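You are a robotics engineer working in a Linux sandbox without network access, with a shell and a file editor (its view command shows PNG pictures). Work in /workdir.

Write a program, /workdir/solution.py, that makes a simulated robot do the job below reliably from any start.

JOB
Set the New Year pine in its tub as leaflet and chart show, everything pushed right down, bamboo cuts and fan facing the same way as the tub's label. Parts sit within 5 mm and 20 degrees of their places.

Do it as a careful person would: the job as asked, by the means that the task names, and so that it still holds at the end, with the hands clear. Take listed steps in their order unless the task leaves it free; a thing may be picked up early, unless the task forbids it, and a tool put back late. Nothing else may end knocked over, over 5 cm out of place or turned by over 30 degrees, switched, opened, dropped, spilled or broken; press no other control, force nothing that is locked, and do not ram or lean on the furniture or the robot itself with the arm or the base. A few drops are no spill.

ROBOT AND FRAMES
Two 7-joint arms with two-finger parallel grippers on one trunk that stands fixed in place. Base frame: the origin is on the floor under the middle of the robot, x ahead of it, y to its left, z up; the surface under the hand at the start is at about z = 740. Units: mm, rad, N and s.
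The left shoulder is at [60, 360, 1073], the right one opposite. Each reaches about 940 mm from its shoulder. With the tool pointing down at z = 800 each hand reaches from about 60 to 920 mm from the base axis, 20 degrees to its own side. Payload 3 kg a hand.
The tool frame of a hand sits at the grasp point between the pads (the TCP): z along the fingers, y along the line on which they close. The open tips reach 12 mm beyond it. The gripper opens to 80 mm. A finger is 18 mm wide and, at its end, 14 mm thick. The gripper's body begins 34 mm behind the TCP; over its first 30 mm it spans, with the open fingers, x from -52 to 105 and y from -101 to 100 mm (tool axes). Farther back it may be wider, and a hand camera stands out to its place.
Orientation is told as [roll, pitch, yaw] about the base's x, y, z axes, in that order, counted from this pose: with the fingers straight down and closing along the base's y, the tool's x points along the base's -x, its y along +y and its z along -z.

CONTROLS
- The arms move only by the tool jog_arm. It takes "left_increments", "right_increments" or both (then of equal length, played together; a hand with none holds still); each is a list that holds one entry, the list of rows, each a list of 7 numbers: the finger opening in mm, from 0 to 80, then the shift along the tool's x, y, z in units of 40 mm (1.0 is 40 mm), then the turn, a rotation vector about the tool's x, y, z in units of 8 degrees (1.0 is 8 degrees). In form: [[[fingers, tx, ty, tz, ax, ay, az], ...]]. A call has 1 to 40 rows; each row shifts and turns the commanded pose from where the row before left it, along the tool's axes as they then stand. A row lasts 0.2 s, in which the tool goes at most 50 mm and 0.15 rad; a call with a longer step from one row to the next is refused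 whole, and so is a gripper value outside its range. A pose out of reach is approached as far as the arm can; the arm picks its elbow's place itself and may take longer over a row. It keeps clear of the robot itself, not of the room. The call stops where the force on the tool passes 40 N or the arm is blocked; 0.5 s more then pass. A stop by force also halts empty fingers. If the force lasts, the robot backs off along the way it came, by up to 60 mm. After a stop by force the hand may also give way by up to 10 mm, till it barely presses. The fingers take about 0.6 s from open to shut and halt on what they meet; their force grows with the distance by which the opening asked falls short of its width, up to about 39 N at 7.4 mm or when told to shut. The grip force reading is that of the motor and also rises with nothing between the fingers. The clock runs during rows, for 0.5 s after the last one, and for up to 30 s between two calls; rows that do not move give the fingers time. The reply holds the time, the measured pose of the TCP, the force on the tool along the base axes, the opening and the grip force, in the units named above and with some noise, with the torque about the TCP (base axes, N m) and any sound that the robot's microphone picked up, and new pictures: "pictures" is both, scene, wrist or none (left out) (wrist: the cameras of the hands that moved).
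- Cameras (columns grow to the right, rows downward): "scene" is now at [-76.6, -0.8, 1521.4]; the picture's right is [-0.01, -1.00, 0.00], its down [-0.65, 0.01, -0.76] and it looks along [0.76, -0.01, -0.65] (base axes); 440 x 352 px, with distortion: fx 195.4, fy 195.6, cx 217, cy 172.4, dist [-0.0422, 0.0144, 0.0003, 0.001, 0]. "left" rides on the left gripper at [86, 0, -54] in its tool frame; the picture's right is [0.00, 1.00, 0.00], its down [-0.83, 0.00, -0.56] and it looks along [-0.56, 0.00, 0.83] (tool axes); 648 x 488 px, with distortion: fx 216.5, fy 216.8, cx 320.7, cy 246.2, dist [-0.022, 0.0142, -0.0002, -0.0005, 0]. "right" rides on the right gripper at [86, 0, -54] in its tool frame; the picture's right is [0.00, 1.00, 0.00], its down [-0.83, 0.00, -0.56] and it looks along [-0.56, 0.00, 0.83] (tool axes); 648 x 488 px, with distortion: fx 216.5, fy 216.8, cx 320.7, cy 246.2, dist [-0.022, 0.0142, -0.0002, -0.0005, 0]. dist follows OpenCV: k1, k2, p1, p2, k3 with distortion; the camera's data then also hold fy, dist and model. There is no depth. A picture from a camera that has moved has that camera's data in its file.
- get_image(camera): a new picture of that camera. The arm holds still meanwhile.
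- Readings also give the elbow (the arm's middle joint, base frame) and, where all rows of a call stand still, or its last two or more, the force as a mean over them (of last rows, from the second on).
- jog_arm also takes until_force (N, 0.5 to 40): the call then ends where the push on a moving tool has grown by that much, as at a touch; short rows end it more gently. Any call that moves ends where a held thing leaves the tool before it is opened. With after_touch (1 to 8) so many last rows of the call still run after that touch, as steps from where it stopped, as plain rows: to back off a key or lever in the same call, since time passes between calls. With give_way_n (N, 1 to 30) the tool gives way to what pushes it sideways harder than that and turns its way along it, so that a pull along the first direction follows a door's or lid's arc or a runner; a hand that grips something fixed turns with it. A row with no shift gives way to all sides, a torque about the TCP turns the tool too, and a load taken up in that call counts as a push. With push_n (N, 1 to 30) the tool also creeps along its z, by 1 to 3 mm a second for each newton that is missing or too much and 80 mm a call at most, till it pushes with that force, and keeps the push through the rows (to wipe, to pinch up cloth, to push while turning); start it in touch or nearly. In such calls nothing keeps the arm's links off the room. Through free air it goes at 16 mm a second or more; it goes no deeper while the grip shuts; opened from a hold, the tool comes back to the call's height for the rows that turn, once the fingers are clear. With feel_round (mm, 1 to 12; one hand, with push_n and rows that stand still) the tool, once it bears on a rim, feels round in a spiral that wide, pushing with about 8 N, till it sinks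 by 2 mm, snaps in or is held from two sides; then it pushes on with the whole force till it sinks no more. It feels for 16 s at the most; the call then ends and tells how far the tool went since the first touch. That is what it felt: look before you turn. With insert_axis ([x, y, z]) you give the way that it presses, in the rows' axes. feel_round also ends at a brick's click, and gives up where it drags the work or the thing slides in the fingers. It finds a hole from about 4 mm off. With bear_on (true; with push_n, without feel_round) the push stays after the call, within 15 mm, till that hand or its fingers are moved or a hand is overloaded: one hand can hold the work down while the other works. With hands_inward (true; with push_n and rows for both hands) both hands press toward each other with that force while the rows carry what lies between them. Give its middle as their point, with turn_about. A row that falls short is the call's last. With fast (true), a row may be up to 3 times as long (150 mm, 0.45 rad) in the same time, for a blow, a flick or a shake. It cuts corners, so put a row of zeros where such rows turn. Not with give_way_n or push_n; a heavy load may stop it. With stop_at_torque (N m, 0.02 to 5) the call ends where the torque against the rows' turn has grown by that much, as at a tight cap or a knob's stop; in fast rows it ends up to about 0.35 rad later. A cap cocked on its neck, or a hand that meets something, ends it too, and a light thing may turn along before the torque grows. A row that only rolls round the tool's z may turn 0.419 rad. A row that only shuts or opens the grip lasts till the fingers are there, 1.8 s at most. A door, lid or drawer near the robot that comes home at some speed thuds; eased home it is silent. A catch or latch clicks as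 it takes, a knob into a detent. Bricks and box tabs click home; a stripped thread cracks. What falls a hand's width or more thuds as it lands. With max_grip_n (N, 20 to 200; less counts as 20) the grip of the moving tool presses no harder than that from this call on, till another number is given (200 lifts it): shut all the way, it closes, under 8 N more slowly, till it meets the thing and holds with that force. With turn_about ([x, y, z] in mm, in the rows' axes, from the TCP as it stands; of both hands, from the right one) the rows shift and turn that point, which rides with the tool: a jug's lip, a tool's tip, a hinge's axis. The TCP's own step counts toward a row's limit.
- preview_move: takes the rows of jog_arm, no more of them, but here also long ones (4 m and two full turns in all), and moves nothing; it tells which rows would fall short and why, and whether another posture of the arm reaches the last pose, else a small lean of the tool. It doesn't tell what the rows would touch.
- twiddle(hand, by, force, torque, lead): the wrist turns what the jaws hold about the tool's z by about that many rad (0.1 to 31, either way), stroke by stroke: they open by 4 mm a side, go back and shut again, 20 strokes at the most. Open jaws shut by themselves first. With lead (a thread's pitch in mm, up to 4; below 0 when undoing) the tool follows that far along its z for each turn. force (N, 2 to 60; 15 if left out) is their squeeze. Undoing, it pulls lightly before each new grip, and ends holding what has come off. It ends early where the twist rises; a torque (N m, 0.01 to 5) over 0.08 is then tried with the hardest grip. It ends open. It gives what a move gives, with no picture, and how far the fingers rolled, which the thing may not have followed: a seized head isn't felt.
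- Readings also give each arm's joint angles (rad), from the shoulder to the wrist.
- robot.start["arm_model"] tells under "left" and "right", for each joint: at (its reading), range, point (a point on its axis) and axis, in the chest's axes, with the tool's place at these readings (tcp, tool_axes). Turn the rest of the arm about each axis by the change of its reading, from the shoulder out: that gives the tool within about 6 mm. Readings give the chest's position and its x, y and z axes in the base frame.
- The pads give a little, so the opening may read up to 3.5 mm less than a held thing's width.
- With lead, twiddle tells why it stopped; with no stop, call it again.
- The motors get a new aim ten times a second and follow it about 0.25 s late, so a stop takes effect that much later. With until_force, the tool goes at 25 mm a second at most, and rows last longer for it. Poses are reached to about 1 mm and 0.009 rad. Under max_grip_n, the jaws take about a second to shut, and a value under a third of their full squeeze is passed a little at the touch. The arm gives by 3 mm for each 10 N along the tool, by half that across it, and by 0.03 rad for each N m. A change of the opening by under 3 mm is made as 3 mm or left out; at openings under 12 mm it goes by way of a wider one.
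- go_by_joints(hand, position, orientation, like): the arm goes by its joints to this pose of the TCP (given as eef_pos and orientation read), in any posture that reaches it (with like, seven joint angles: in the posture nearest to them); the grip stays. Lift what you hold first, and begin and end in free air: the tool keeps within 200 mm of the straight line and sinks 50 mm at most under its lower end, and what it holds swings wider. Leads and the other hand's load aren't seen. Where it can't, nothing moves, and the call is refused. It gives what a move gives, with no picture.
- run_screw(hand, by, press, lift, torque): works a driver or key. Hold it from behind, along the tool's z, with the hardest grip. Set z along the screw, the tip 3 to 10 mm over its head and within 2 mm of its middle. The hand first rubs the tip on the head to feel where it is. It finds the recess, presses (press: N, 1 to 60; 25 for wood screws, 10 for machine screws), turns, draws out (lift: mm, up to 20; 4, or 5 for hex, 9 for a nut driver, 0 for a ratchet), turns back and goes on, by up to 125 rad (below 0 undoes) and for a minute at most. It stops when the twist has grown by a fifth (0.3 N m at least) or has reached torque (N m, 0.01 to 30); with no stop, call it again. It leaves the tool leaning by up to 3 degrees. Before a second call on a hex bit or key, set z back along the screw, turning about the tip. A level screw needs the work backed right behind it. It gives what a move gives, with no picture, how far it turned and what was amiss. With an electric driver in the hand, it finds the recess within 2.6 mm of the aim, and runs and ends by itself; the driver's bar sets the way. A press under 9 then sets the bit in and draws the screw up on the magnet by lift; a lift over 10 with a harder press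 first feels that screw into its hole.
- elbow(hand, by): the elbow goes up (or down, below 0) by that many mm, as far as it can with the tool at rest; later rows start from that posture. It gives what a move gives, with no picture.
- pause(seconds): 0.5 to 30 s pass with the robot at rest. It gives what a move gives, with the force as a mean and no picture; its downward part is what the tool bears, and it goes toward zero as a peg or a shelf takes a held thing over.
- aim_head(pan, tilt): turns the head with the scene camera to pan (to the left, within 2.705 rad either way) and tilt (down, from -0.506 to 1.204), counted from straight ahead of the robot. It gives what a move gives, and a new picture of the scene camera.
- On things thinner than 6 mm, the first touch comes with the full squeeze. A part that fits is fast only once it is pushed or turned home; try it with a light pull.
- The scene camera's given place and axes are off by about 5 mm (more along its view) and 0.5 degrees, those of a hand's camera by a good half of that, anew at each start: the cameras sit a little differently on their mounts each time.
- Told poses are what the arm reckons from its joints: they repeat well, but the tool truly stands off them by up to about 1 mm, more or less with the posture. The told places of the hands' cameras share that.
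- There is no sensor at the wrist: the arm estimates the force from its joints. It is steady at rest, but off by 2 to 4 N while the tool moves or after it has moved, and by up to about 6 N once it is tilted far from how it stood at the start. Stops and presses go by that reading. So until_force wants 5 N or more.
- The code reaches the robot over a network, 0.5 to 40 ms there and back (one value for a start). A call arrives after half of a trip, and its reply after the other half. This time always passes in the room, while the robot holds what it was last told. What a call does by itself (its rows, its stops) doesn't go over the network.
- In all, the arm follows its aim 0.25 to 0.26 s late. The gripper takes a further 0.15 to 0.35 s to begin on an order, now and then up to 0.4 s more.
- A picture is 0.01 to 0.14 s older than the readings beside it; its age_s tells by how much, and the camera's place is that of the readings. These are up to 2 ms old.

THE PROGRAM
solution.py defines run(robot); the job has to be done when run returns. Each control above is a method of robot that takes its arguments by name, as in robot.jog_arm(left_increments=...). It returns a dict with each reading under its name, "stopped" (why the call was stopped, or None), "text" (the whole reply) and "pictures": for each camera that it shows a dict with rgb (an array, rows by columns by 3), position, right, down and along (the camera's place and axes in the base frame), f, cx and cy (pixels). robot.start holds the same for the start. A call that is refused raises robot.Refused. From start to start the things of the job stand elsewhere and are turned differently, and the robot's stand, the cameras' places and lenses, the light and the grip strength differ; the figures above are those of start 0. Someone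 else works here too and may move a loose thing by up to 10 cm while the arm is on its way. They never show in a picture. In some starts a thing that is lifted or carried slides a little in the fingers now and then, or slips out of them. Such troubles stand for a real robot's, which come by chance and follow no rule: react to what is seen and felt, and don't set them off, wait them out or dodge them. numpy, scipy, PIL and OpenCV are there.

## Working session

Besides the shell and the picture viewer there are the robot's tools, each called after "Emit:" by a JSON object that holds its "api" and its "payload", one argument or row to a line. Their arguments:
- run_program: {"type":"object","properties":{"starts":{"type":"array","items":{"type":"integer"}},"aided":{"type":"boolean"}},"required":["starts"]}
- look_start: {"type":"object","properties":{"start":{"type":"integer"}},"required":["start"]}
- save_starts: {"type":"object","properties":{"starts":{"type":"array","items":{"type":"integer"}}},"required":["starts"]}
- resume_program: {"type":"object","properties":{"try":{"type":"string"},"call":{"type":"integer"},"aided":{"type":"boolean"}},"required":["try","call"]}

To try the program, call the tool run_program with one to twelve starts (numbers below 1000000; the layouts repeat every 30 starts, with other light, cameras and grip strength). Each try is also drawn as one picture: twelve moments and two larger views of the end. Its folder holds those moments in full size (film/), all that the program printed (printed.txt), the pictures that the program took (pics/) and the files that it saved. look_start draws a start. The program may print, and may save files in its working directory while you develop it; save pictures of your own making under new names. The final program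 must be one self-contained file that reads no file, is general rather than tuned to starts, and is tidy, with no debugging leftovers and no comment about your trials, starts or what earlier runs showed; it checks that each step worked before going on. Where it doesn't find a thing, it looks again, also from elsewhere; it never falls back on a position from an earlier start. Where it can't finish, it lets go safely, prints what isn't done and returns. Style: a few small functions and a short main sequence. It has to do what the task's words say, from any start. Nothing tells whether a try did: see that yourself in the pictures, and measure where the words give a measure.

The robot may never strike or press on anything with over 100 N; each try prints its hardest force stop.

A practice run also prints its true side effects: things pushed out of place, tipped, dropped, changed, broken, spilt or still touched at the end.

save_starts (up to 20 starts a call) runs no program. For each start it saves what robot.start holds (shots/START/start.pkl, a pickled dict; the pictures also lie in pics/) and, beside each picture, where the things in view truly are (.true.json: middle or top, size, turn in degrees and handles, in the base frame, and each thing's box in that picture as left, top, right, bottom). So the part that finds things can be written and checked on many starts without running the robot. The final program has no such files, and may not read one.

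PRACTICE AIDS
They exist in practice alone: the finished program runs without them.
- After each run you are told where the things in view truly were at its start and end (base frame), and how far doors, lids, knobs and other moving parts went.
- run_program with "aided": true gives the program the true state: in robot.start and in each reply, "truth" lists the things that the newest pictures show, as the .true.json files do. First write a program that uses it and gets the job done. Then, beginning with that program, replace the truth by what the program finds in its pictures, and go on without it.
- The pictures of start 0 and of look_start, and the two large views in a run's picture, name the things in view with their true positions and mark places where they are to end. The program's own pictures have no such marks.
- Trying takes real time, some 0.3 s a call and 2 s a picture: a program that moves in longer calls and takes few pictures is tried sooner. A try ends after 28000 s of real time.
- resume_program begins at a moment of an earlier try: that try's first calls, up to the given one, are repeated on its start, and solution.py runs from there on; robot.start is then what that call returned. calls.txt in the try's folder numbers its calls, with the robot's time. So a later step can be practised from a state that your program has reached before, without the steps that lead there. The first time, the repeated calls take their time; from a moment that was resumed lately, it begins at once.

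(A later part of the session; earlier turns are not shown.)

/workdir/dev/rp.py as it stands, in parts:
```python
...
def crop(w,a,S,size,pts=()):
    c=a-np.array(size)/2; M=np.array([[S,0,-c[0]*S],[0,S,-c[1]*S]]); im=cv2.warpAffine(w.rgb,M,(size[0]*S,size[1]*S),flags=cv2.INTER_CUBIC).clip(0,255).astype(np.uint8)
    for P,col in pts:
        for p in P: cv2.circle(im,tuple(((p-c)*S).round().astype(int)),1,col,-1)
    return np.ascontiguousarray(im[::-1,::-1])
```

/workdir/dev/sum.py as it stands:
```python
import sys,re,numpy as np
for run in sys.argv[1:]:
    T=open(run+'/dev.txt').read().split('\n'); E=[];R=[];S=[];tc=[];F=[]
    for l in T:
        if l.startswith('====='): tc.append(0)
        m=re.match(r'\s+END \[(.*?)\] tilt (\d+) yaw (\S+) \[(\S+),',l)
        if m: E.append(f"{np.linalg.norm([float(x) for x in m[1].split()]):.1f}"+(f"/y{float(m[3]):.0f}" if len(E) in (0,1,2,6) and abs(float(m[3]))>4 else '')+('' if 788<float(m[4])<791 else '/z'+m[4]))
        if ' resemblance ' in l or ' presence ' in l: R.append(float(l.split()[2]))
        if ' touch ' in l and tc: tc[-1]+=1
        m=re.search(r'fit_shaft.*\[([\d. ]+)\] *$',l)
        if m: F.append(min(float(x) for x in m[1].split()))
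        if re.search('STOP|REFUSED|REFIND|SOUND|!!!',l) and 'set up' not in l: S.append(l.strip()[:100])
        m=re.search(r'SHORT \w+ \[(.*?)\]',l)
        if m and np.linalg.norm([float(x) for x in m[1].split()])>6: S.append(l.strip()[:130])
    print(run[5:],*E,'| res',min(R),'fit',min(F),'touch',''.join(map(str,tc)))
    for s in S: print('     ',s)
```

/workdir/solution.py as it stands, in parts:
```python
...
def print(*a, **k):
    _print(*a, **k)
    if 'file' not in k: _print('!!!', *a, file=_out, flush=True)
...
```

Emit:
{"api": "run_program", "payload": {
  "starts": [50,269,270,271],
  "aided": true
}}

```text
start 50: the program ran to its end; ended at 790 s after 525 calls; force stops 0; side effects: none; picture: runs/044_start50/film.png
truly, at the start (base frame, mm): straw tub middle [733.0, 30.0, 790.0], turned -120.0 degrees; tall bamboo middle [770.0, 360.0, 898.0], turned -90.0 degrees; medium bamboo middle [770.0, 200.0, 873.0], turned -90.0 degrees; short bamboo middle [770.0, 280.0, 850.0], turned -90.0 degrees; pine sprig middle [772.0, -199.0, 851.0], turned -90.0 degrees; pine sprig middle [770.0, -358.0, 851.0], turned -90.0 degrees; gold fan middle [629.0, 220.0, 815.0], turned -90.0 degrees; plum blossom sprig middle [770.0, -280.0, 839.0], turned -90.0 degrees; red berry sprig middle [630.0, -220.0, 829.0], turned -90.0 degrees; purple rosette middle [630.0, -320.0, 796.0], turned -90.0 degrees
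truly, at the end (base frame, mm): straw tub middle [733.0, 30.0, 790.0], turned -120.0 degrees; tall bamboo middle [774.0, 8.0, 940.0], turned -122.0 degrees; medium bamboo middle [753.0, 41.0, 915.0], turned -117.0 degrees; short bamboo middle [735.0, 9.0, 892.0], turned -119.0 degrees; pine sprig middle [720.0, -31.0, 892.0], turned -110.0 degrees; pine sprig middle [780.0, 71.0, 892.0], turned -117.0 degrees; gold fan middle [720.0, 38.0, 857.0], turned -119.0 degrees; plum blossom sprig middle [735.0, 90.0, 881.0], turned -113.0 degrees; red berry sprig middle [683.0, -1.0, 871.0], turned -111.0 degrees; purple rosette middle [684.0, 59.0, 838.0], turned -129.0 degrees
The pine sprig needs another try: it slid in the fingers.
The New Year pine is set up.

start 269: the program ran to its end; ended at 728 s after 493 calls; force stops 0; side effects: none; picture: runs/044_start269/film.png
truly, at the start (base frame, mm): straw tub middle [732.0, -46.0, 790.0], turned -90.0 degrees; tall bamboo middle [770.0, 360.0, 898.0], turned -90.0 degrees; medium bamboo middle [770.0, 200.0, 873.0], turned -90.0 degrees; short bamboo middle [770.0, 280.0, 850.0], turned -90.0 degrees; pine sprig middle [772.0, -199.0, 851.0], turned -90.0 degrees; pine sprig middle [770.0, -358.0, 851.0], turned -90.0 degrees; gold fan middle [629.0, 220.0, 815.0], turned -90.0 degrees; plum blossom sprig middle [770.0, -280.0, 839.0], turned -90.0 degrees; red berry sprig middle [630.0, -220.0, 829.0], turned -90.0 degrees; purple rosette middle [630.0, -320.0, 796.0], turned -90.0 degrees
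truly, at the end (base frame, mm): straw tub middle [732.0, -46.0, 790.0], turned -90.0 degrees; tall bamboo middle [778.0, -45.0, 940.0], turned -92.0 degrees; medium bamboo middle [743.0, -27.0, 915.0], turned -85.0 degrees; short bamboo middle [744.0, -65.0, 892.0], turned -91.0 degrees; pine sprig middle [752.0, -105.0, 892.0], turned -79.0 degrees; pine sprig middle [754.0, 16.0, 893.0], turned -95.0 degrees; gold fan middle [716.0, -46.0, 857.0], turned -90.0 degrees; plum blossom sprig middle [703.0, 6.0, 881.0], turned -82.0 degrees; red berry sprig middle [704.0, -99.0, 871.0], turned -81.0 degrees; purple rosette middle [676.0, -47.0, 838.0], turned -99.0 degrees
The New Year pine is set up.

start 270: the program ran to its end; ended at 759 s after 509 calls; force stops 0; side effects: none; picture: runs/044_start270/film.png
truly, at the start (base frame, mm): straw tub middle [756.0, -9.0, 790.0], turned -69.0 degrees; tall bamboo middle [770.0, 360.0, 898.0], turned -90.0 degrees; medium bamboo middle [770.0, 200.0, 873.0], turned -90.0 degrees; short bamboo middle [770.0, 280.0, 850.0], turned -90.0 degrees; pine sprig middle [772.0, -199.0, 851.0], turned -90.0 degrees; pine sprig middle [770.0, -358.0, 851.0], turned -90.0 degrees; gold fan middle [629.0, 220.0, 815.0], turned -90.0 degrees; plum blossom sprig middle [770.0, -280.0, 839.0], turned -90.0 degrees; red berry sprig middle [630.0, -220.0, 829.0], turned -90.0 degrees; purple rosette middle [630.0, -320.0, 796.0], turned -90.0 degrees
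truly, at the end (base frame, mm): straw tub middle [756.0, -9.0, 790.0], turned -69.0 degrees; tall bamboo middle [799.0, 8.0, 940.0], turned -67.0 degrees; medium bamboo middle [761.0, 13.0, 915.0], turned -66.0 degrees; short bamboo middle [774.0, -22.0, 892.0], turned -68.0 degrees; pine sprig middle [797.0, -57.0, 892.0], turned -59.0 degrees; pine sprig middle [753.0, 53.0, 892.0], turned -75.0 degrees; gold fan middle [741.0, -15.0, 857.0], turned -69.0 degrees; plum blossom sprig middle [714.0, 29.0, 882.0], turned -64.0 degrees; red berry sprig middle [749.0, -69.0, 871.0], turned -61.0 degrees; purple rosette middle [704.0, -30.0, 838.0], turned -79.0 degrees
The New Year pine is set up.

start 271: the program ran to its end; ended at 726 s after 487 calls; force stops 0; side effects: none; picture: runs/044_start271/film.png
truly, at the start (base frame, mm): straw tub middle [700.0, 25.0, 790.0], turned -89.0 degrees; tall bamboo middle [770.0, 360.0, 898.0], turned -90.0 degrees; medium bamboo middle [770.0, 200.0, 873.0], turned -90.0 degrees; short bamboo middle [770.0, 280.0, 850.0], turned -90.0 degrees; pine sprig middle [772.0, -198.0, 851.0], turned -90.0 degrees; pine sprig middle [770.0, -358.0, 851.0], turned -90.0 degrees; gold fan middle [629.0, 220.0, 815.0], turned -90.0 degrees; plum blossom sprig middle [770.0, -280.0, 839.0], turned -90.0 degrees; red berry sprig middle [630.0, -220.0, 829.0], turned -90.0 degrees; purple rosette middle [630.0, -320.0, 796.0], turned -90.0 degrees
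truly, at the end (base frame, mm): straw tub middle [700.0, 25.0, 790.0], turned -89.0 degrees; tall bamboo middle [747.0, 26.0, 940.0], turned -91.0 degrees; medium bamboo middle [712.0, 45.0, 915.0], turned -88.0 degrees; short bamboo middle [713.0, 8.0, 892.0], turned -90.0 degrees; pine sprig middle [720.0, -33.0, 892.0], turned -79.0 degrees; pine sprig middle [721.0, 82.0, 893.0], turned -95.0 degrees; gold fan middle [683.0, 26.0, 857.0], turned -89.0 degrees; plum blossom sprig middle [674.0, 76.0, 882.0], turned -85.0 degrees; red berry sprig middle [673.0, -26.0, 871.0], turned -81.0 degrees; purple rosette middle [645.0, 25.0, 838.0], turned -99.0 degrees
The New Year pine is set up.
```

```bash
cd /workdir; python dev/sum.py runs/044_*; cp dev/core.py solution.py; python -m py_compile solution.py; grep -nE "open\(|pickle|truth|import os|start [0-9]" solution.py; wc -l solution.py; ls runs | grep -E "start(30[0-9]|31[0-9]|32[0-9])$"; ls runs/044_start271
```

```text
044_start269 1.0 0.7 0.5 0.5 2.9 3.6 0.0 1.1 1.1 1.1 | res 0.41 fit 0.41 touch 1111113111
044_start270 0.5 0.5 0.6 1.3 2.6 0.8 1.0 2.0 1.6 2.9 | res 0.28 fit 0.34 touch 1111111111
044_start271 1.0 1.5 1.3 2.6 1.1 3.1 1.6 1.5 1.6 3.0 | res 0.33 fit 0.35 touch 1111111111
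044_start50 1.5 1.4 1.0 1.7 0.7 1.3 0.9 1.2 0.6 1.1 | res 0.03 fit 0.4 touch 1111112111
      !!! The pine sprig needs another try: it slid in the fingers.
923 solution.py
calls.txt
dev.txt
film
film.png
log.pkl
pics
printed.txt
solution.py
```

Emit:
{"api": "run_program", "payload": {
  "starts": [300,301,302,303,304,305,306,307,308,309]
}}

```text
start 300: the program ran to its end; ended at 726 s after 487 calls; force stops 0; side effects: none; picture: runs/045_start300/film.png
truly, at the start (base frame, mm): straw tub middle [756.0, -9.0, 790.0], turned -69.0 degrees; tall bamboo middle [770.0, 360.0, 898.0], turned -90.0 degrees; medium bamboo middle [770.0, 200.0, 873.0], turned -90.0 degrees; short bamboo middle [770.0, 280.0, 850.0], turned -90.0 degrees; pine sprig middle [772.0, -199.0, 851.0], turned -90.0 degrees; pine sprig middle [770.0, -358.0, 851.0], turned -90.0 degrees; gold fan middle [629.0, 220.0, 815.0], turned -90.0 degrees; plum blossom sprig middle [770.0, -280.0, 839.0], turned -90.0 degrees; red berry sprig middle [630.0, -220.0, 829.0], turned -90.0 degrees; purple rosette middle [630.0, -320.0, 796.0], turned -90.0 degrees
truly, at the end (base frame, mm): straw tub middle [756.0, -9.0, 790.0], turned -69.0 degrees; tall bamboo middle [799.0, 8.0, 940.0], turned -67.0 degrees; medium bamboo middle [761.0, 13.0, 915.0], turned -65.0 degrees; short bamboo middle [774.0, -22.0, 892.0], turned -69.0 degrees; pine sprig middle [797.0, -57.0, 892.0], turned -59.0 degrees; pine sprig middle [753.0, 54.0, 892.0], turned -78.0 degrees; gold fan middle [741.0, -16.0, 857.0], turned -69.0 degrees; plum blossom sprig middle [713.0, 30.0, 882.0], turned -62.0 degrees; red berry sprig middle [748.0, -68.0, 871.0], turned -61.0 degrees; purple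 rosette middle [703.0, -29.0, 838.0], turned -76.0 degrees
The New Year pine is set up.

start 301: the program ran to its end; ended at 721 s after 487 calls; force stops 0; side effects: none; picture: runs/045_start301/film.png
truly, at the start (base frame, mm): straw tub middle [700.0, 25.0, 790.0], turned -89.0 degrees; tall bamboo middle [770.0, 360.0, 898.0], turned -90.0 degrees; medium bamboo middle [770.0, 200.0, 873.0], turned -90.0 degrees; short bamboo middle [770.0, 280.0, 850.0], turned -90.0 degrees; pine sprig middle [772.0, -199.0, 851.0], turned -90.0 degrees; pine sprig middle [770.0, -358.0, 851.0], turned -90.0 degrees; gold fan middle [629.0, 220.0, 815.0], turned -90.0 degrees; plum blossom sprig middle [770.0, -280.0, 839.0], turned -90.0 degrees; red berry sprig middle [630.0, -220.0, 829.0], turned -90.0 degrees; purple rosette middle [630.0, -320.0, 796.0], turned -90.0 degrees
truly, at the end (base frame, mm): straw tub middle [700.0, 25.0, 790.0], turned -89.0 degrees; tall bamboo middle [746.0, 26.0, 940.0], turned -90.0 degrees; medium bamboo middle [712.0, 44.0, 915.0], turned -89.0 degrees; short bamboo middle [713.0, 6.0, 892.0], turned -92.0 degrees; pine sprig middle [721.0, -35.0, 892.0], turned -80.0 degrees; pine sprig middle [722.0, 83.0, 893.0], turned -96.0 degrees; gold fan middle [683.0, 25.0, 857.0], turned -89.0 degrees; plum blossom sprig middle [672.0, 77.0, 881.0], turned -83.0 degrees; red berry sprig middle [673.0, -28.0, 871.0], turned -82.0 degrees; purple rosette middle [644.0, 25.0, 838.0], turned -99.0 degrees
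The New Year pine is set up.

start 302: the program ran to its end; ended at 829 s after 549 calls; force stops 0; side effects: none; picture: runs/045_start302/film.png
truly, at the start (base frame, mm): straw tub middle [755.0, -22.0, 790.0], turned -121.0 degrees; tall bamboo middle [770.0, 360.0, 898.0], turned -90.0 degrees; medium bamboo middle [770.0, 200.0, 873.0], turned -90.0 degrees; short bamboo middle [770.0, 280.0, 850.0], turned -90.0 degrees; pine sprig middle [772.0, -199.0, 851.0], turned -90.0 degrees; pine sprig middle [770.0, -358.0, 851.0], turned -90.0 degrees; gold fan middle [629.0, 220.0, 815.0], turned -90.0 degrees; plum blossom sprig middle [770.0, -280.0, 839.0], turned -90.0 degrees; red berry sprig middle [630.0, -220.0, 829.0], turned -90.0 degrees; purple rosette middle [630.0, -320.0, 796.0], turned -90.0 degrees
truly, at the end (base frame, mm): straw tub middle [755.0, -22.0, 790.0], turned -121.0 degrees; tall bamboo middle [795.0, -45.0, 940.0], turned -121.0 degrees; medium bamboo middle [775.0, -13.0, 915.0], turned -120.0 degrees; short bamboo middle [756.0, -44.0, 892.0], turned -118.0 degrees; pine sprig middle [743.0, -83.0, 892.0], turned -111.0 degrees; pine sprig middle [803.0, 17.0, 892.0], turned -130.0 degrees; gold fan middle [741.0, -15.0, 857.0], turned -121.0 degrees; plum blossom sprig middle [758.0, 37.0, 881.0], turned -120.0 degrees; red berry sprig middle [705.0, -53.0, 871.0], turned -113.0 degrees; purple rosette middle [707.0, 7.0, 838.0], turned -130.0 degrees
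The medium bamboo needs another try: it slipped out of the fingers.
The plum blossom sprig needs another try: it slipped out of the fingers.
The New Year pine is set up.

start 303: the program ran to its end; ended at 727 s after 487 calls; force stops 0; side effects: none; picture: runs/045_start303/film.png
truly, at the start (base frame, mm): straw tub middle [739.0, -30.0, 790.0], turned -79.0 degrees; tall bamboo middle [770.0, 360.0, 898.0], turned -90.0 degrees; medium bamboo middle [770.0, 200.0, 873.0], turned -90.0 degrees; short bamboo middle [770.0, 280.0, 850.0], turned -90.0 degrees; pine sprig middle [772.0, -199.0, 851.0], turned -90.0 degrees; pine sprig middle [770.0, -358.0, 851.0], turned -90.0 degrees; gold fan middle [629.0, 220.0, 815.0], turned -90.0 degrees; plum blossom sprig middle [770.0, -280.0, 839.0], turned -90.0 degrees; red berry sprig middle [630.0, -220.0, 829.0], turned -90.0 degrees; purple rosette middle [630.0, -320.0, 796.0], turned -90.0 degrees
truly, at the end (base frame, mm): straw tub middle [739.0, -30.0, 790.0], turned -79.0 degrees; tall bamboo middle [784.0, -21.0, 940.0], turned -79.0 degrees; medium bamboo middle [747.0, -10.0, 915.0], turned -81.0 degrees; short bamboo middle [754.0, -46.0, 892.0], turned -79.0 degrees; pine sprig middle [768.0, -87.0, 893.0], turned -69.0 degrees; pine sprig middle [747.0, 32.0, 892.0], turned -88.0 degrees; gold fan middle [724.0, -33.0, 857.0], turned -79.0 degrees; plum blossom sprig middle [702.0, 15.0, 882.0], turned -78.0 degrees; red berry sprig middle [719.0, -88.0, 872.0], turned -71.0 degrees; purple rosette middle [683.0, -40.0, 839.0], turned -89.0 degrees
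The New Year pine is set up.

start 304: the program ran to its end; ended at 735 s after 487 calls; force stops 0; side effects: none; picture: runs/045_start304/film.png
truly, at the start (base frame, mm): straw tub middle [757.0, 31.0, 790.0], turned -80.0 degrees; tall bamboo middle [770.0, 360.0, 898.0], turned -90.0 degrees; medium bamboo middle [770.0, 200.0, 873.0], turned -90.0 degrees; short bamboo middle [770.0, 280.0, 850.0], turned -90.0 degrees; pine sprig middle [772.0, -199.0, 851.0], turned -90.0 degrees; pine sprig middle [770.0, -358.0, 851.0], turned -90.0 degrees; gold fan middle [629.0, 220.0, 815.0], turned -90.0 degrees; plum blossom sprig middle [770.0, -280.0, 839.0], turned -90.0 degrees; red berry sprig middle [630.0, -220.0, 829.0], turned -90.0 degrees; purple rosette middle [630.0, -320.0, 796.0], turned -90.0 degrees
truly, at the end (base frame, mm): straw tub middle [757.0, 31.0, 790.0], turned -80.0 degrees; tall bamboo middle [802.0, 40.0, 940.0], turned -79.0 degrees; medium bamboo middle [765.0, 52.0, 915.0], turned -80.0 degrees; short bamboo middle [772.0, 15.0, 892.0], turned -80.0 degrees; pine sprig middle [785.0, -26.0, 893.0], turned -70.0 degrees; pine sprig middle [765.0, 93.0, 892.0], turned -86.0 degrees; gold fan middle [740.0, 29.0, 857.0], turned -80.0 degrees; plum blossom sprig middle [720.0, 78.0, 881.0], turned -73.0 degrees; red berry sprig middle [739.0, -26.0, 871.0], turned -72.0 degrees; purple rosette middle [701.0, 22.0, 838.0], turned -90.0 degrees
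The New Year pine is set up.

start 305: the program ran to its end; ended at 779 s after 522 calls; force stops 0; side effects: none; picture: runs/045_start305/film.png
truly, at the start (base frame, mm): straw tub middle [701.0, 27.0, 790.0], turned -56.0 degrees; tall bamboo middle [770.0, 360.0, 898.0], turned -90.0 degrees; medium bamboo middle [770.0, 200.0, 873.0], turned -90.0 degrees; short bamboo middle [770.0, 280.0, 850.0], turned -90.0 degrees; pine sprig middle [772.0, -198.0, 851.0], turned -90.0 degrees; pine sprig middle [770.0, -358.0, 851.0], turned -90.0 degrees; gold fan middle [629.0, 220.0, 815.0], turned -90.0 degrees; plum blossom sprig middle [770.0, -280.0, 839.0], turned -90.0 degrees; red berry sprig middle [630.0, -220.0, 829.0], turned -90.0 degrees; purple rosette middle [630.0, -320.0, 796.0], turned -90.0 degrees
truly, at the end (base frame, mm): straw tub middle [701.0, 27.0, 790.0], turned -56.0 degrees; tall bamboo middle [738.0, 53.0, 940.0], turned -56.0 degrees; medium bamboo middle [701.0, 49.0, 915.0], turned -56.0 degrees; short bamboo middle [721.0, 19.0, 892.0], turned -57.0 degrees; pine sprig middle [749.0, -14.0, 893.0], turned -47.0 degrees; pine sprig middle [686.0, 86.0, 893.0], turned -54.0 degrees; gold fan middle [688.0, 19.0, 857.0], turned -56.0 degrees; plum blossom sprig middle [648.0, 54.0, 881.0], turned -50.0 degrees; red berry sprig middle [706.0, -33.0, 871.0], turned -48.0 degrees; purple rosette middle [654.0, -4.0, 838.0], turned -64.0 degrees
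The tall bamboo needs another try: it slid in the fingers.
The New Year pine is set up.

start 306: the program ran to its end; ended at 745 s after 487 calls; force stops 0; side effects: none; picture: runs/045_start306/film.png
truly, at the start (base frame, mm): straw tub middle [724.0, -18.0, 790.0], turned -59.0 degrees; tall bamboo middle [770.0, 360.0, 898.0], turned -90.0 degrees; medium bamboo middle [770.0, 200.0, 873.0], turned -90.0 degrees; short bamboo middle [770.0, 280.0, 850.0], turned -90.0 degrees; pine sprig middle [772.0, -199.0, 851.0], turned -90.0 degrees; pine sprig middle [770.0, -358.0, 851.0], turned -90.0 degrees; gold fan middle [629.0, 220.0, 815.0], turned -90.0 degrees; plum blossom sprig middle [770.0, -280.0, 839.0], turned -90.0 degrees; red berry sprig middle [630.0, -220.0, 829.0], turned -90.0 degrees; purple rosette middle [630.0, -320.0, 796.0], turned -90.0 degrees
truly, at the end (base frame, mm): straw tub middle [724.0, -18.0, 790.0], turned -59.0 degrees; tall bamboo middle [763.0, 7.0, 940.0], turned -59.0 degrees; medium bamboo middle [724.0, 4.0, 915.0], turned -59.0 degrees; short bamboo middle [743.0, -28.0, 892.0], turned -61.0 degrees; pine sprig middle [771.0, -58.0, 892.0], turned -50.0 degrees; pine sprig middle [710.0, 43.0, 892.0], turned -66.0 degrees; gold fan middle [709.0, -25.0, 857.0], turned -59.0 degrees; plum blossom sprig middle [672.0, 13.0, 881.0], turned -53.0 degrees; red berry sprig middle [726.0, -77.0, 871.0], turned -52.0 degrees; purple rosette middle [675.0, -46.0, 838.0], turned -69.0 degrees
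The New Year pine is set up.

start 307: the program ran to its end; ended at 730 s after 494 calls; force stops 0; side effects: none; picture: runs/045_start307/film.png
truly, at the start (base frame, mm): straw tub middle [695.0, -21.0, 790.0], turned -98.0 degrees; tall bamboo middle [770.0, 360.0, 898.0], turned -90.0 degrees; medium bamboo middle [770.0, 200.0, 873.0], turned -90.0 degrees; short bamboo middle [770.0, 280.0, 850.0], turned -90.0 degrees; pine sprig middle [772.0, -199.0, 851.0], turned -90.0 degrees; pine sprig middle [770.0, -358.0, 851.0], turned -90.0 degrees; gold fan middle [629.0, 220.0, 815.0], turned -90.0 degrees; plum blossom sprig middle [770.0, -280.0, 839.0], turned -90.0 degrees; red berry sprig middle [630.0, -220.0, 829.0], turned -90.0 degrees; purple rosette middle [630.0, -320.0, 796.0], turned -90.0 degrees
truly, at the end (base frame, mm): straw tub middle [695.0, -21.0, 790.0], turned -98.0 degrees; tall bamboo middle [740.0, -28.0, 940.0], turned -100.0 degrees; medium bamboo middle [709.0, -4.0, 915.0], turned -98.0 degrees; short bamboo middle [704.0, -41.0, 892.0], turned -98.0 degrees; pine sprig middle [706.0, -83.0, 892.0], turned -88.0 degrees; pine sprig middle [721.0, 37.0, 893.0], turned -108.0 degrees; gold fan middle [678.0, -20.0, 857.0], turned -98.0 degrees; plum blossom sprig middle [672.0, 36.0, 882.0], turned -91.0 degrees; red berry sprig middle [660.0, -69.0, 871.0], turned -90.0 degrees; purple rosette middle [640.0, -14.0, 838.0], turned -108.0 degrees
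The New Year pine is set up.

start 308: the program ran to its end; ended at 792 s after 524 calls; force stops 0; side effects: none; picture: runs/045_start308/film.png
truly, at the start (base frame, mm): straw tub middle [736.0, -18.0, 790.0], turned -123.0 degrees; tall bamboo middle [770.0, 360.0, 898.0], turned -90.0 degrees; medium bamboo middle [770.0, 200.0, 873.0], turned -90.0 degrees; short bamboo middle [770.0, 280.0, 850.0], turned -90.0 degrees; pine sprig middle [772.0, -198.0, 851.0], turned -90.0 degrees; pine sprig middle [770.0, -358.0, 851.0], turned -90.0 degrees; gold fan middle [629.0, 220.0, 815.0], turned -90.0 degrees; plum blossom sprig middle [770.0, -280.0, 839.0], turned -90.0 degrees; red berry sprig middle [630.0, -220.0, 829.0], turned -90.0 degrees; purple rosette middle [630.0, -320.0, 796.0], turned -90.0 degrees
truly, at the end (base frame, mm): straw tub middle [736.0, -18.0, 790.0], turned -123.0 degrees; tall bamboo middle [774.0, -42.0, 940.0], turned -123.0 degrees; medium bamboo middle [756.0, -9.0, 915.0], turned -122.0 degrees; short bamboo middle [736.0, -40.0, 892.0], turned -119.0 degrees; pine sprig middle [719.0, -80.0, 893.0], turned -113.0 degrees; pine sprig middle [781.0, 19.0, 893.0], turned -122.0 degrees; gold fan middle [722.0, -9.0, 857.0], turned -123.0 degrees; plum blossom sprig middle [741.0, 41.0, 882.0], turned -126.0 degrees; red berry sprig middle [685.0, -50.0, 872.0], turned -115.0 degrees; purple rosette middle [688.0, 12.0, 838.0], turned -130.0 degrees
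The purple rosette needs another try: it slipped out of the fingers.
The New Year pine is set up.

start 309: the program ran to its end; ended at 816 s after 552 calls; force stops 0; side effects: none; picture: runs/045_start309/film.png
truly, at the start (base frame, mm): straw tub middle [768.0, -19.0, 790.0], turned -60.0 degrees; tall bamboo middle [770.0, 360.0, 898.0], turned -90.0 degrees; medium bamboo middle [770.0, 200.0, 873.0], turned -90.0 degrees; short bamboo middle [770.0, 280.0, 850.0], turned -90.0 degrees; pine sprig middle [772.0, -199.0, 851.0], turned -90.0 degrees; pine sprig middle [770.0, -358.0, 851.0], turned -90.0 degrees; gold fan middle [629.0, 220.0, 815.0], turned -90.0 degrees; plum blossom sprig middle [770.0, -280.0, 839.0], turned -90.0 degrees; red berry sprig middle [630.0, -220.0, 829.0], turned -90.0 degrees; purple rosette middle [630.0, -320.0, 796.0], turned -90.0 degrees
truly, at the end (base frame, mm): straw tub middle [768.0, -19.0, 790.0], turned -60.0 degrees; tall bamboo middle [807.0, 4.0, 940.0], turned -62.0 degrees; medium bamboo middle [768.0, 2.0, 915.0], turned -68.0 degrees; short bamboo middle [787.0, -29.0, 892.0], turned -61.0 degrees; pine sprig middle [814.0, -60.0, 892.0], turned -51.0 degrees; pine sprig middle [756.0, 43.0, 892.0], turned -67.0 degrees; gold fan middle [754.0, -26.0, 857.0], turned -60.0 degrees; plum blossom sprig middle [718.0, 12.0, 881.0], turned -59.0 degrees; red berry sprig middle [771.0, -78.0, 872.0], turned -52.0 degrees; purple rosette middle [719.0, -48.0, 838.0], turned -71.0 degrees
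The medium bamboo needs another try: it slipped out of the fingers.
The plum blossom sprig needs another try: it slid in the fingers.
The New Year pine is set up.
```

```bash
cd /workdir; python - <<'E'
import numpy as np
# tub, tall, medium, short, right pine, left pine, fan, plum, berry, rosette: x y z yaw
D={300:"756 -9 790 -69;799 8 940 -67;761 13 915 -65;774 -22 892 -69;797 -57 892 -59;753 54 892 -78;741 -16 857 -69;713 30 882 -62;748 -68 871 -61;703 -29 838 -76",
301:"700 25 790 -89;746 26 940 -90;712 44 915 -89;713 6 892 -92;721 -35 892 -80;722 83 893 -96;683 25 857 -89;672 77 881 -83;673 -28 871 -82;644 25 838 -99",
302:"755 -22 790 -121;795 -45 940 -121;775 -13 915 -120;756 -44 892 -118;743 -83 892 -111;803 17 892 -130;741 -15 857 -121;758 37 881 -120;705 -53 871 -113;707 7 838 -130",
303:"739 -30 790 -79;784 -21 940 -79;747 -10 915 -81;754 -46 892 -79;768 -87 893 -69;747 32 892 -88;724 -33 857 -79;702 15 882 -78;719 -88 872 -71;683 -40 839 -89",
304:"757 31 790 -80;802 40 940 -79;765 52 915 -80;772 15 892 -80;785 -26 893 -70;765 93 892 -86;740 29 857 -80;720 78 881 -73;739 -26 871 -72;701 22 838 -90",
305:"701 27 790 -56;738 53 940 -56;701 49 915 -56;721 19 892 -57;749 -14 893 -47;686 86 893 -54;688 19 857 -56;648 54 881 -50;706 -33 871 -48;654 -4 838 -64",
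306:"724 -18 790 -59;763 7 940 -59;724 4 915 -59;743 -28 892 -61;771 -58 892 -50;710 43 892 -66;709 -25 857 -59;672 13 881 -53;726 -77 871 -52;675 -46 838 -69",
307:"695 -21 790 -98;740 -28 940 -100;709 -4 915 -98;704 -41 892 -98;706 -83 892 -88;721 37 893 -108;678 -20 857 -98;672 36 882 -91;660 -69 871 -90;640 -14 838 -108",
308:"736 -18 790 -123;774 -42 940 -123;756 -9 915 -122;736 -40 892 -119;719 -80 893 -113;781 19 893 -122;722 -9 857 -123;741 41 882 -126;685 -50 872 -115;688 12 838 -130",
309:"768 -19 790 -60;807 4 940 -62;768 2 915 -68;787 -29 892 -61;814 -60 892 -51;756 43 892 -67;754 -26 857 -60;718 12 881 -59;771 -78 872 -52;719 -48 838 -71"}
H=np.array([(46,0,940),(12,18.5,915),(12,-18.5,892.5),(20,-59,892.5),(20,59,892.5),(-16,0,857),(-28,52,881.5),(-28,-52,871.5),(-56,0,838.5)])
for s,t in D.items():
    A=np.array([[float(x) for x in r.split()] for r in t.split(';')]); a=np.radians(A[0,3]+90); R=np.array([[np.cos(a),-np.sin(a)],[np.sin(a),np.cos(a)]])
    P=np.c_[H[:,:2]@R.T+A[0,:2],H[:,2]]; e=np.linalg.norm(A[1:,:3]-P,axis=1); w=A[1:,3]-A[0,3]
    print(s,e.round(1),'max',e.max().round(1),'| yaw bamboo/fan',abs(w[[0,1,2,5]]).max(),'all',abs(w).max())
from PIL import Image
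import glob
ims=[]
for s in D:
    f=Image.open(f'runs/045_start{s}/film.png').convert('RGB'); ims.append(f.crop((995,400,1245,600)).resize((375,300),Image.LANCZOS))
M=Image.new('RGB',(375*4,900))
for k,i in enumerate(ims): M.paste(i,(375*(k%4),300*(k//4)))
M.save('dev/ends045.png')
E
cmp solution.py runs/045_start300/solution.py && echo same; ls runs/045_start309/pics | tail -4
```

```text
300 [0.5 0.6 0.5 1.3 1.  1.3 1.9 0.8 0.9] max 1.9 | yaw bamboo/fan 4.0 all 10.0
301 [0.2 0.4 1.1 1.4 3.4 1.  1.1 0.7 1.1] max 3.4 | yaw bamboo/fan 3.0 all 10.0
302 [0.9 0.7 0.6 1.3 1.4 1.3 0.5 1.3 0.5] max 1.4 | yaw bamboo/fan 3.0 all 10.0
303 [0.3 0.5 0.6 3.5 0.7 0.7 1.  3.  1.3] max 3.5 | yaw bamboo/fan 2.0 all 10.0
304 [1.1 0.9 0.5 3.1 1.6 1.5 0.9 1.2 1.2] max 3.1 | yaw bamboo/fan 1.0 all 10.0
305 [1.2 0.4 0.9 3.7 1.9 1.  1.  1.6 0.8] max 3.7 | yaw bamboo/fan 1.0 all 9.0
306 [1.4 0.8 1.  0.8 0.9 1.8 1.6 0.9 1.4] max 1.8 | yaw bamboo/fan 2.0 all 10.0
307 [0.8 0.6 0.6 1.1 3.1 1.7 3.  0.6 1. ] max 3.1 | yaw bamboo/fan 2.0 all 10.0
308 [1.2 0.1 0.5 2.4 4.2 0.6 0.5 3.8 1.3] max 4.2 | yaw bamboo/fan 4.0 all 10.0
309 [0.8 1.5 0.8 1.  1.  1.  0.6 1.3 1.2] max 1.5 | yaw bamboo/fan 8.0 all 11.0
same
599_right.json
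599_right.png
601_right.json
601_right.png
```

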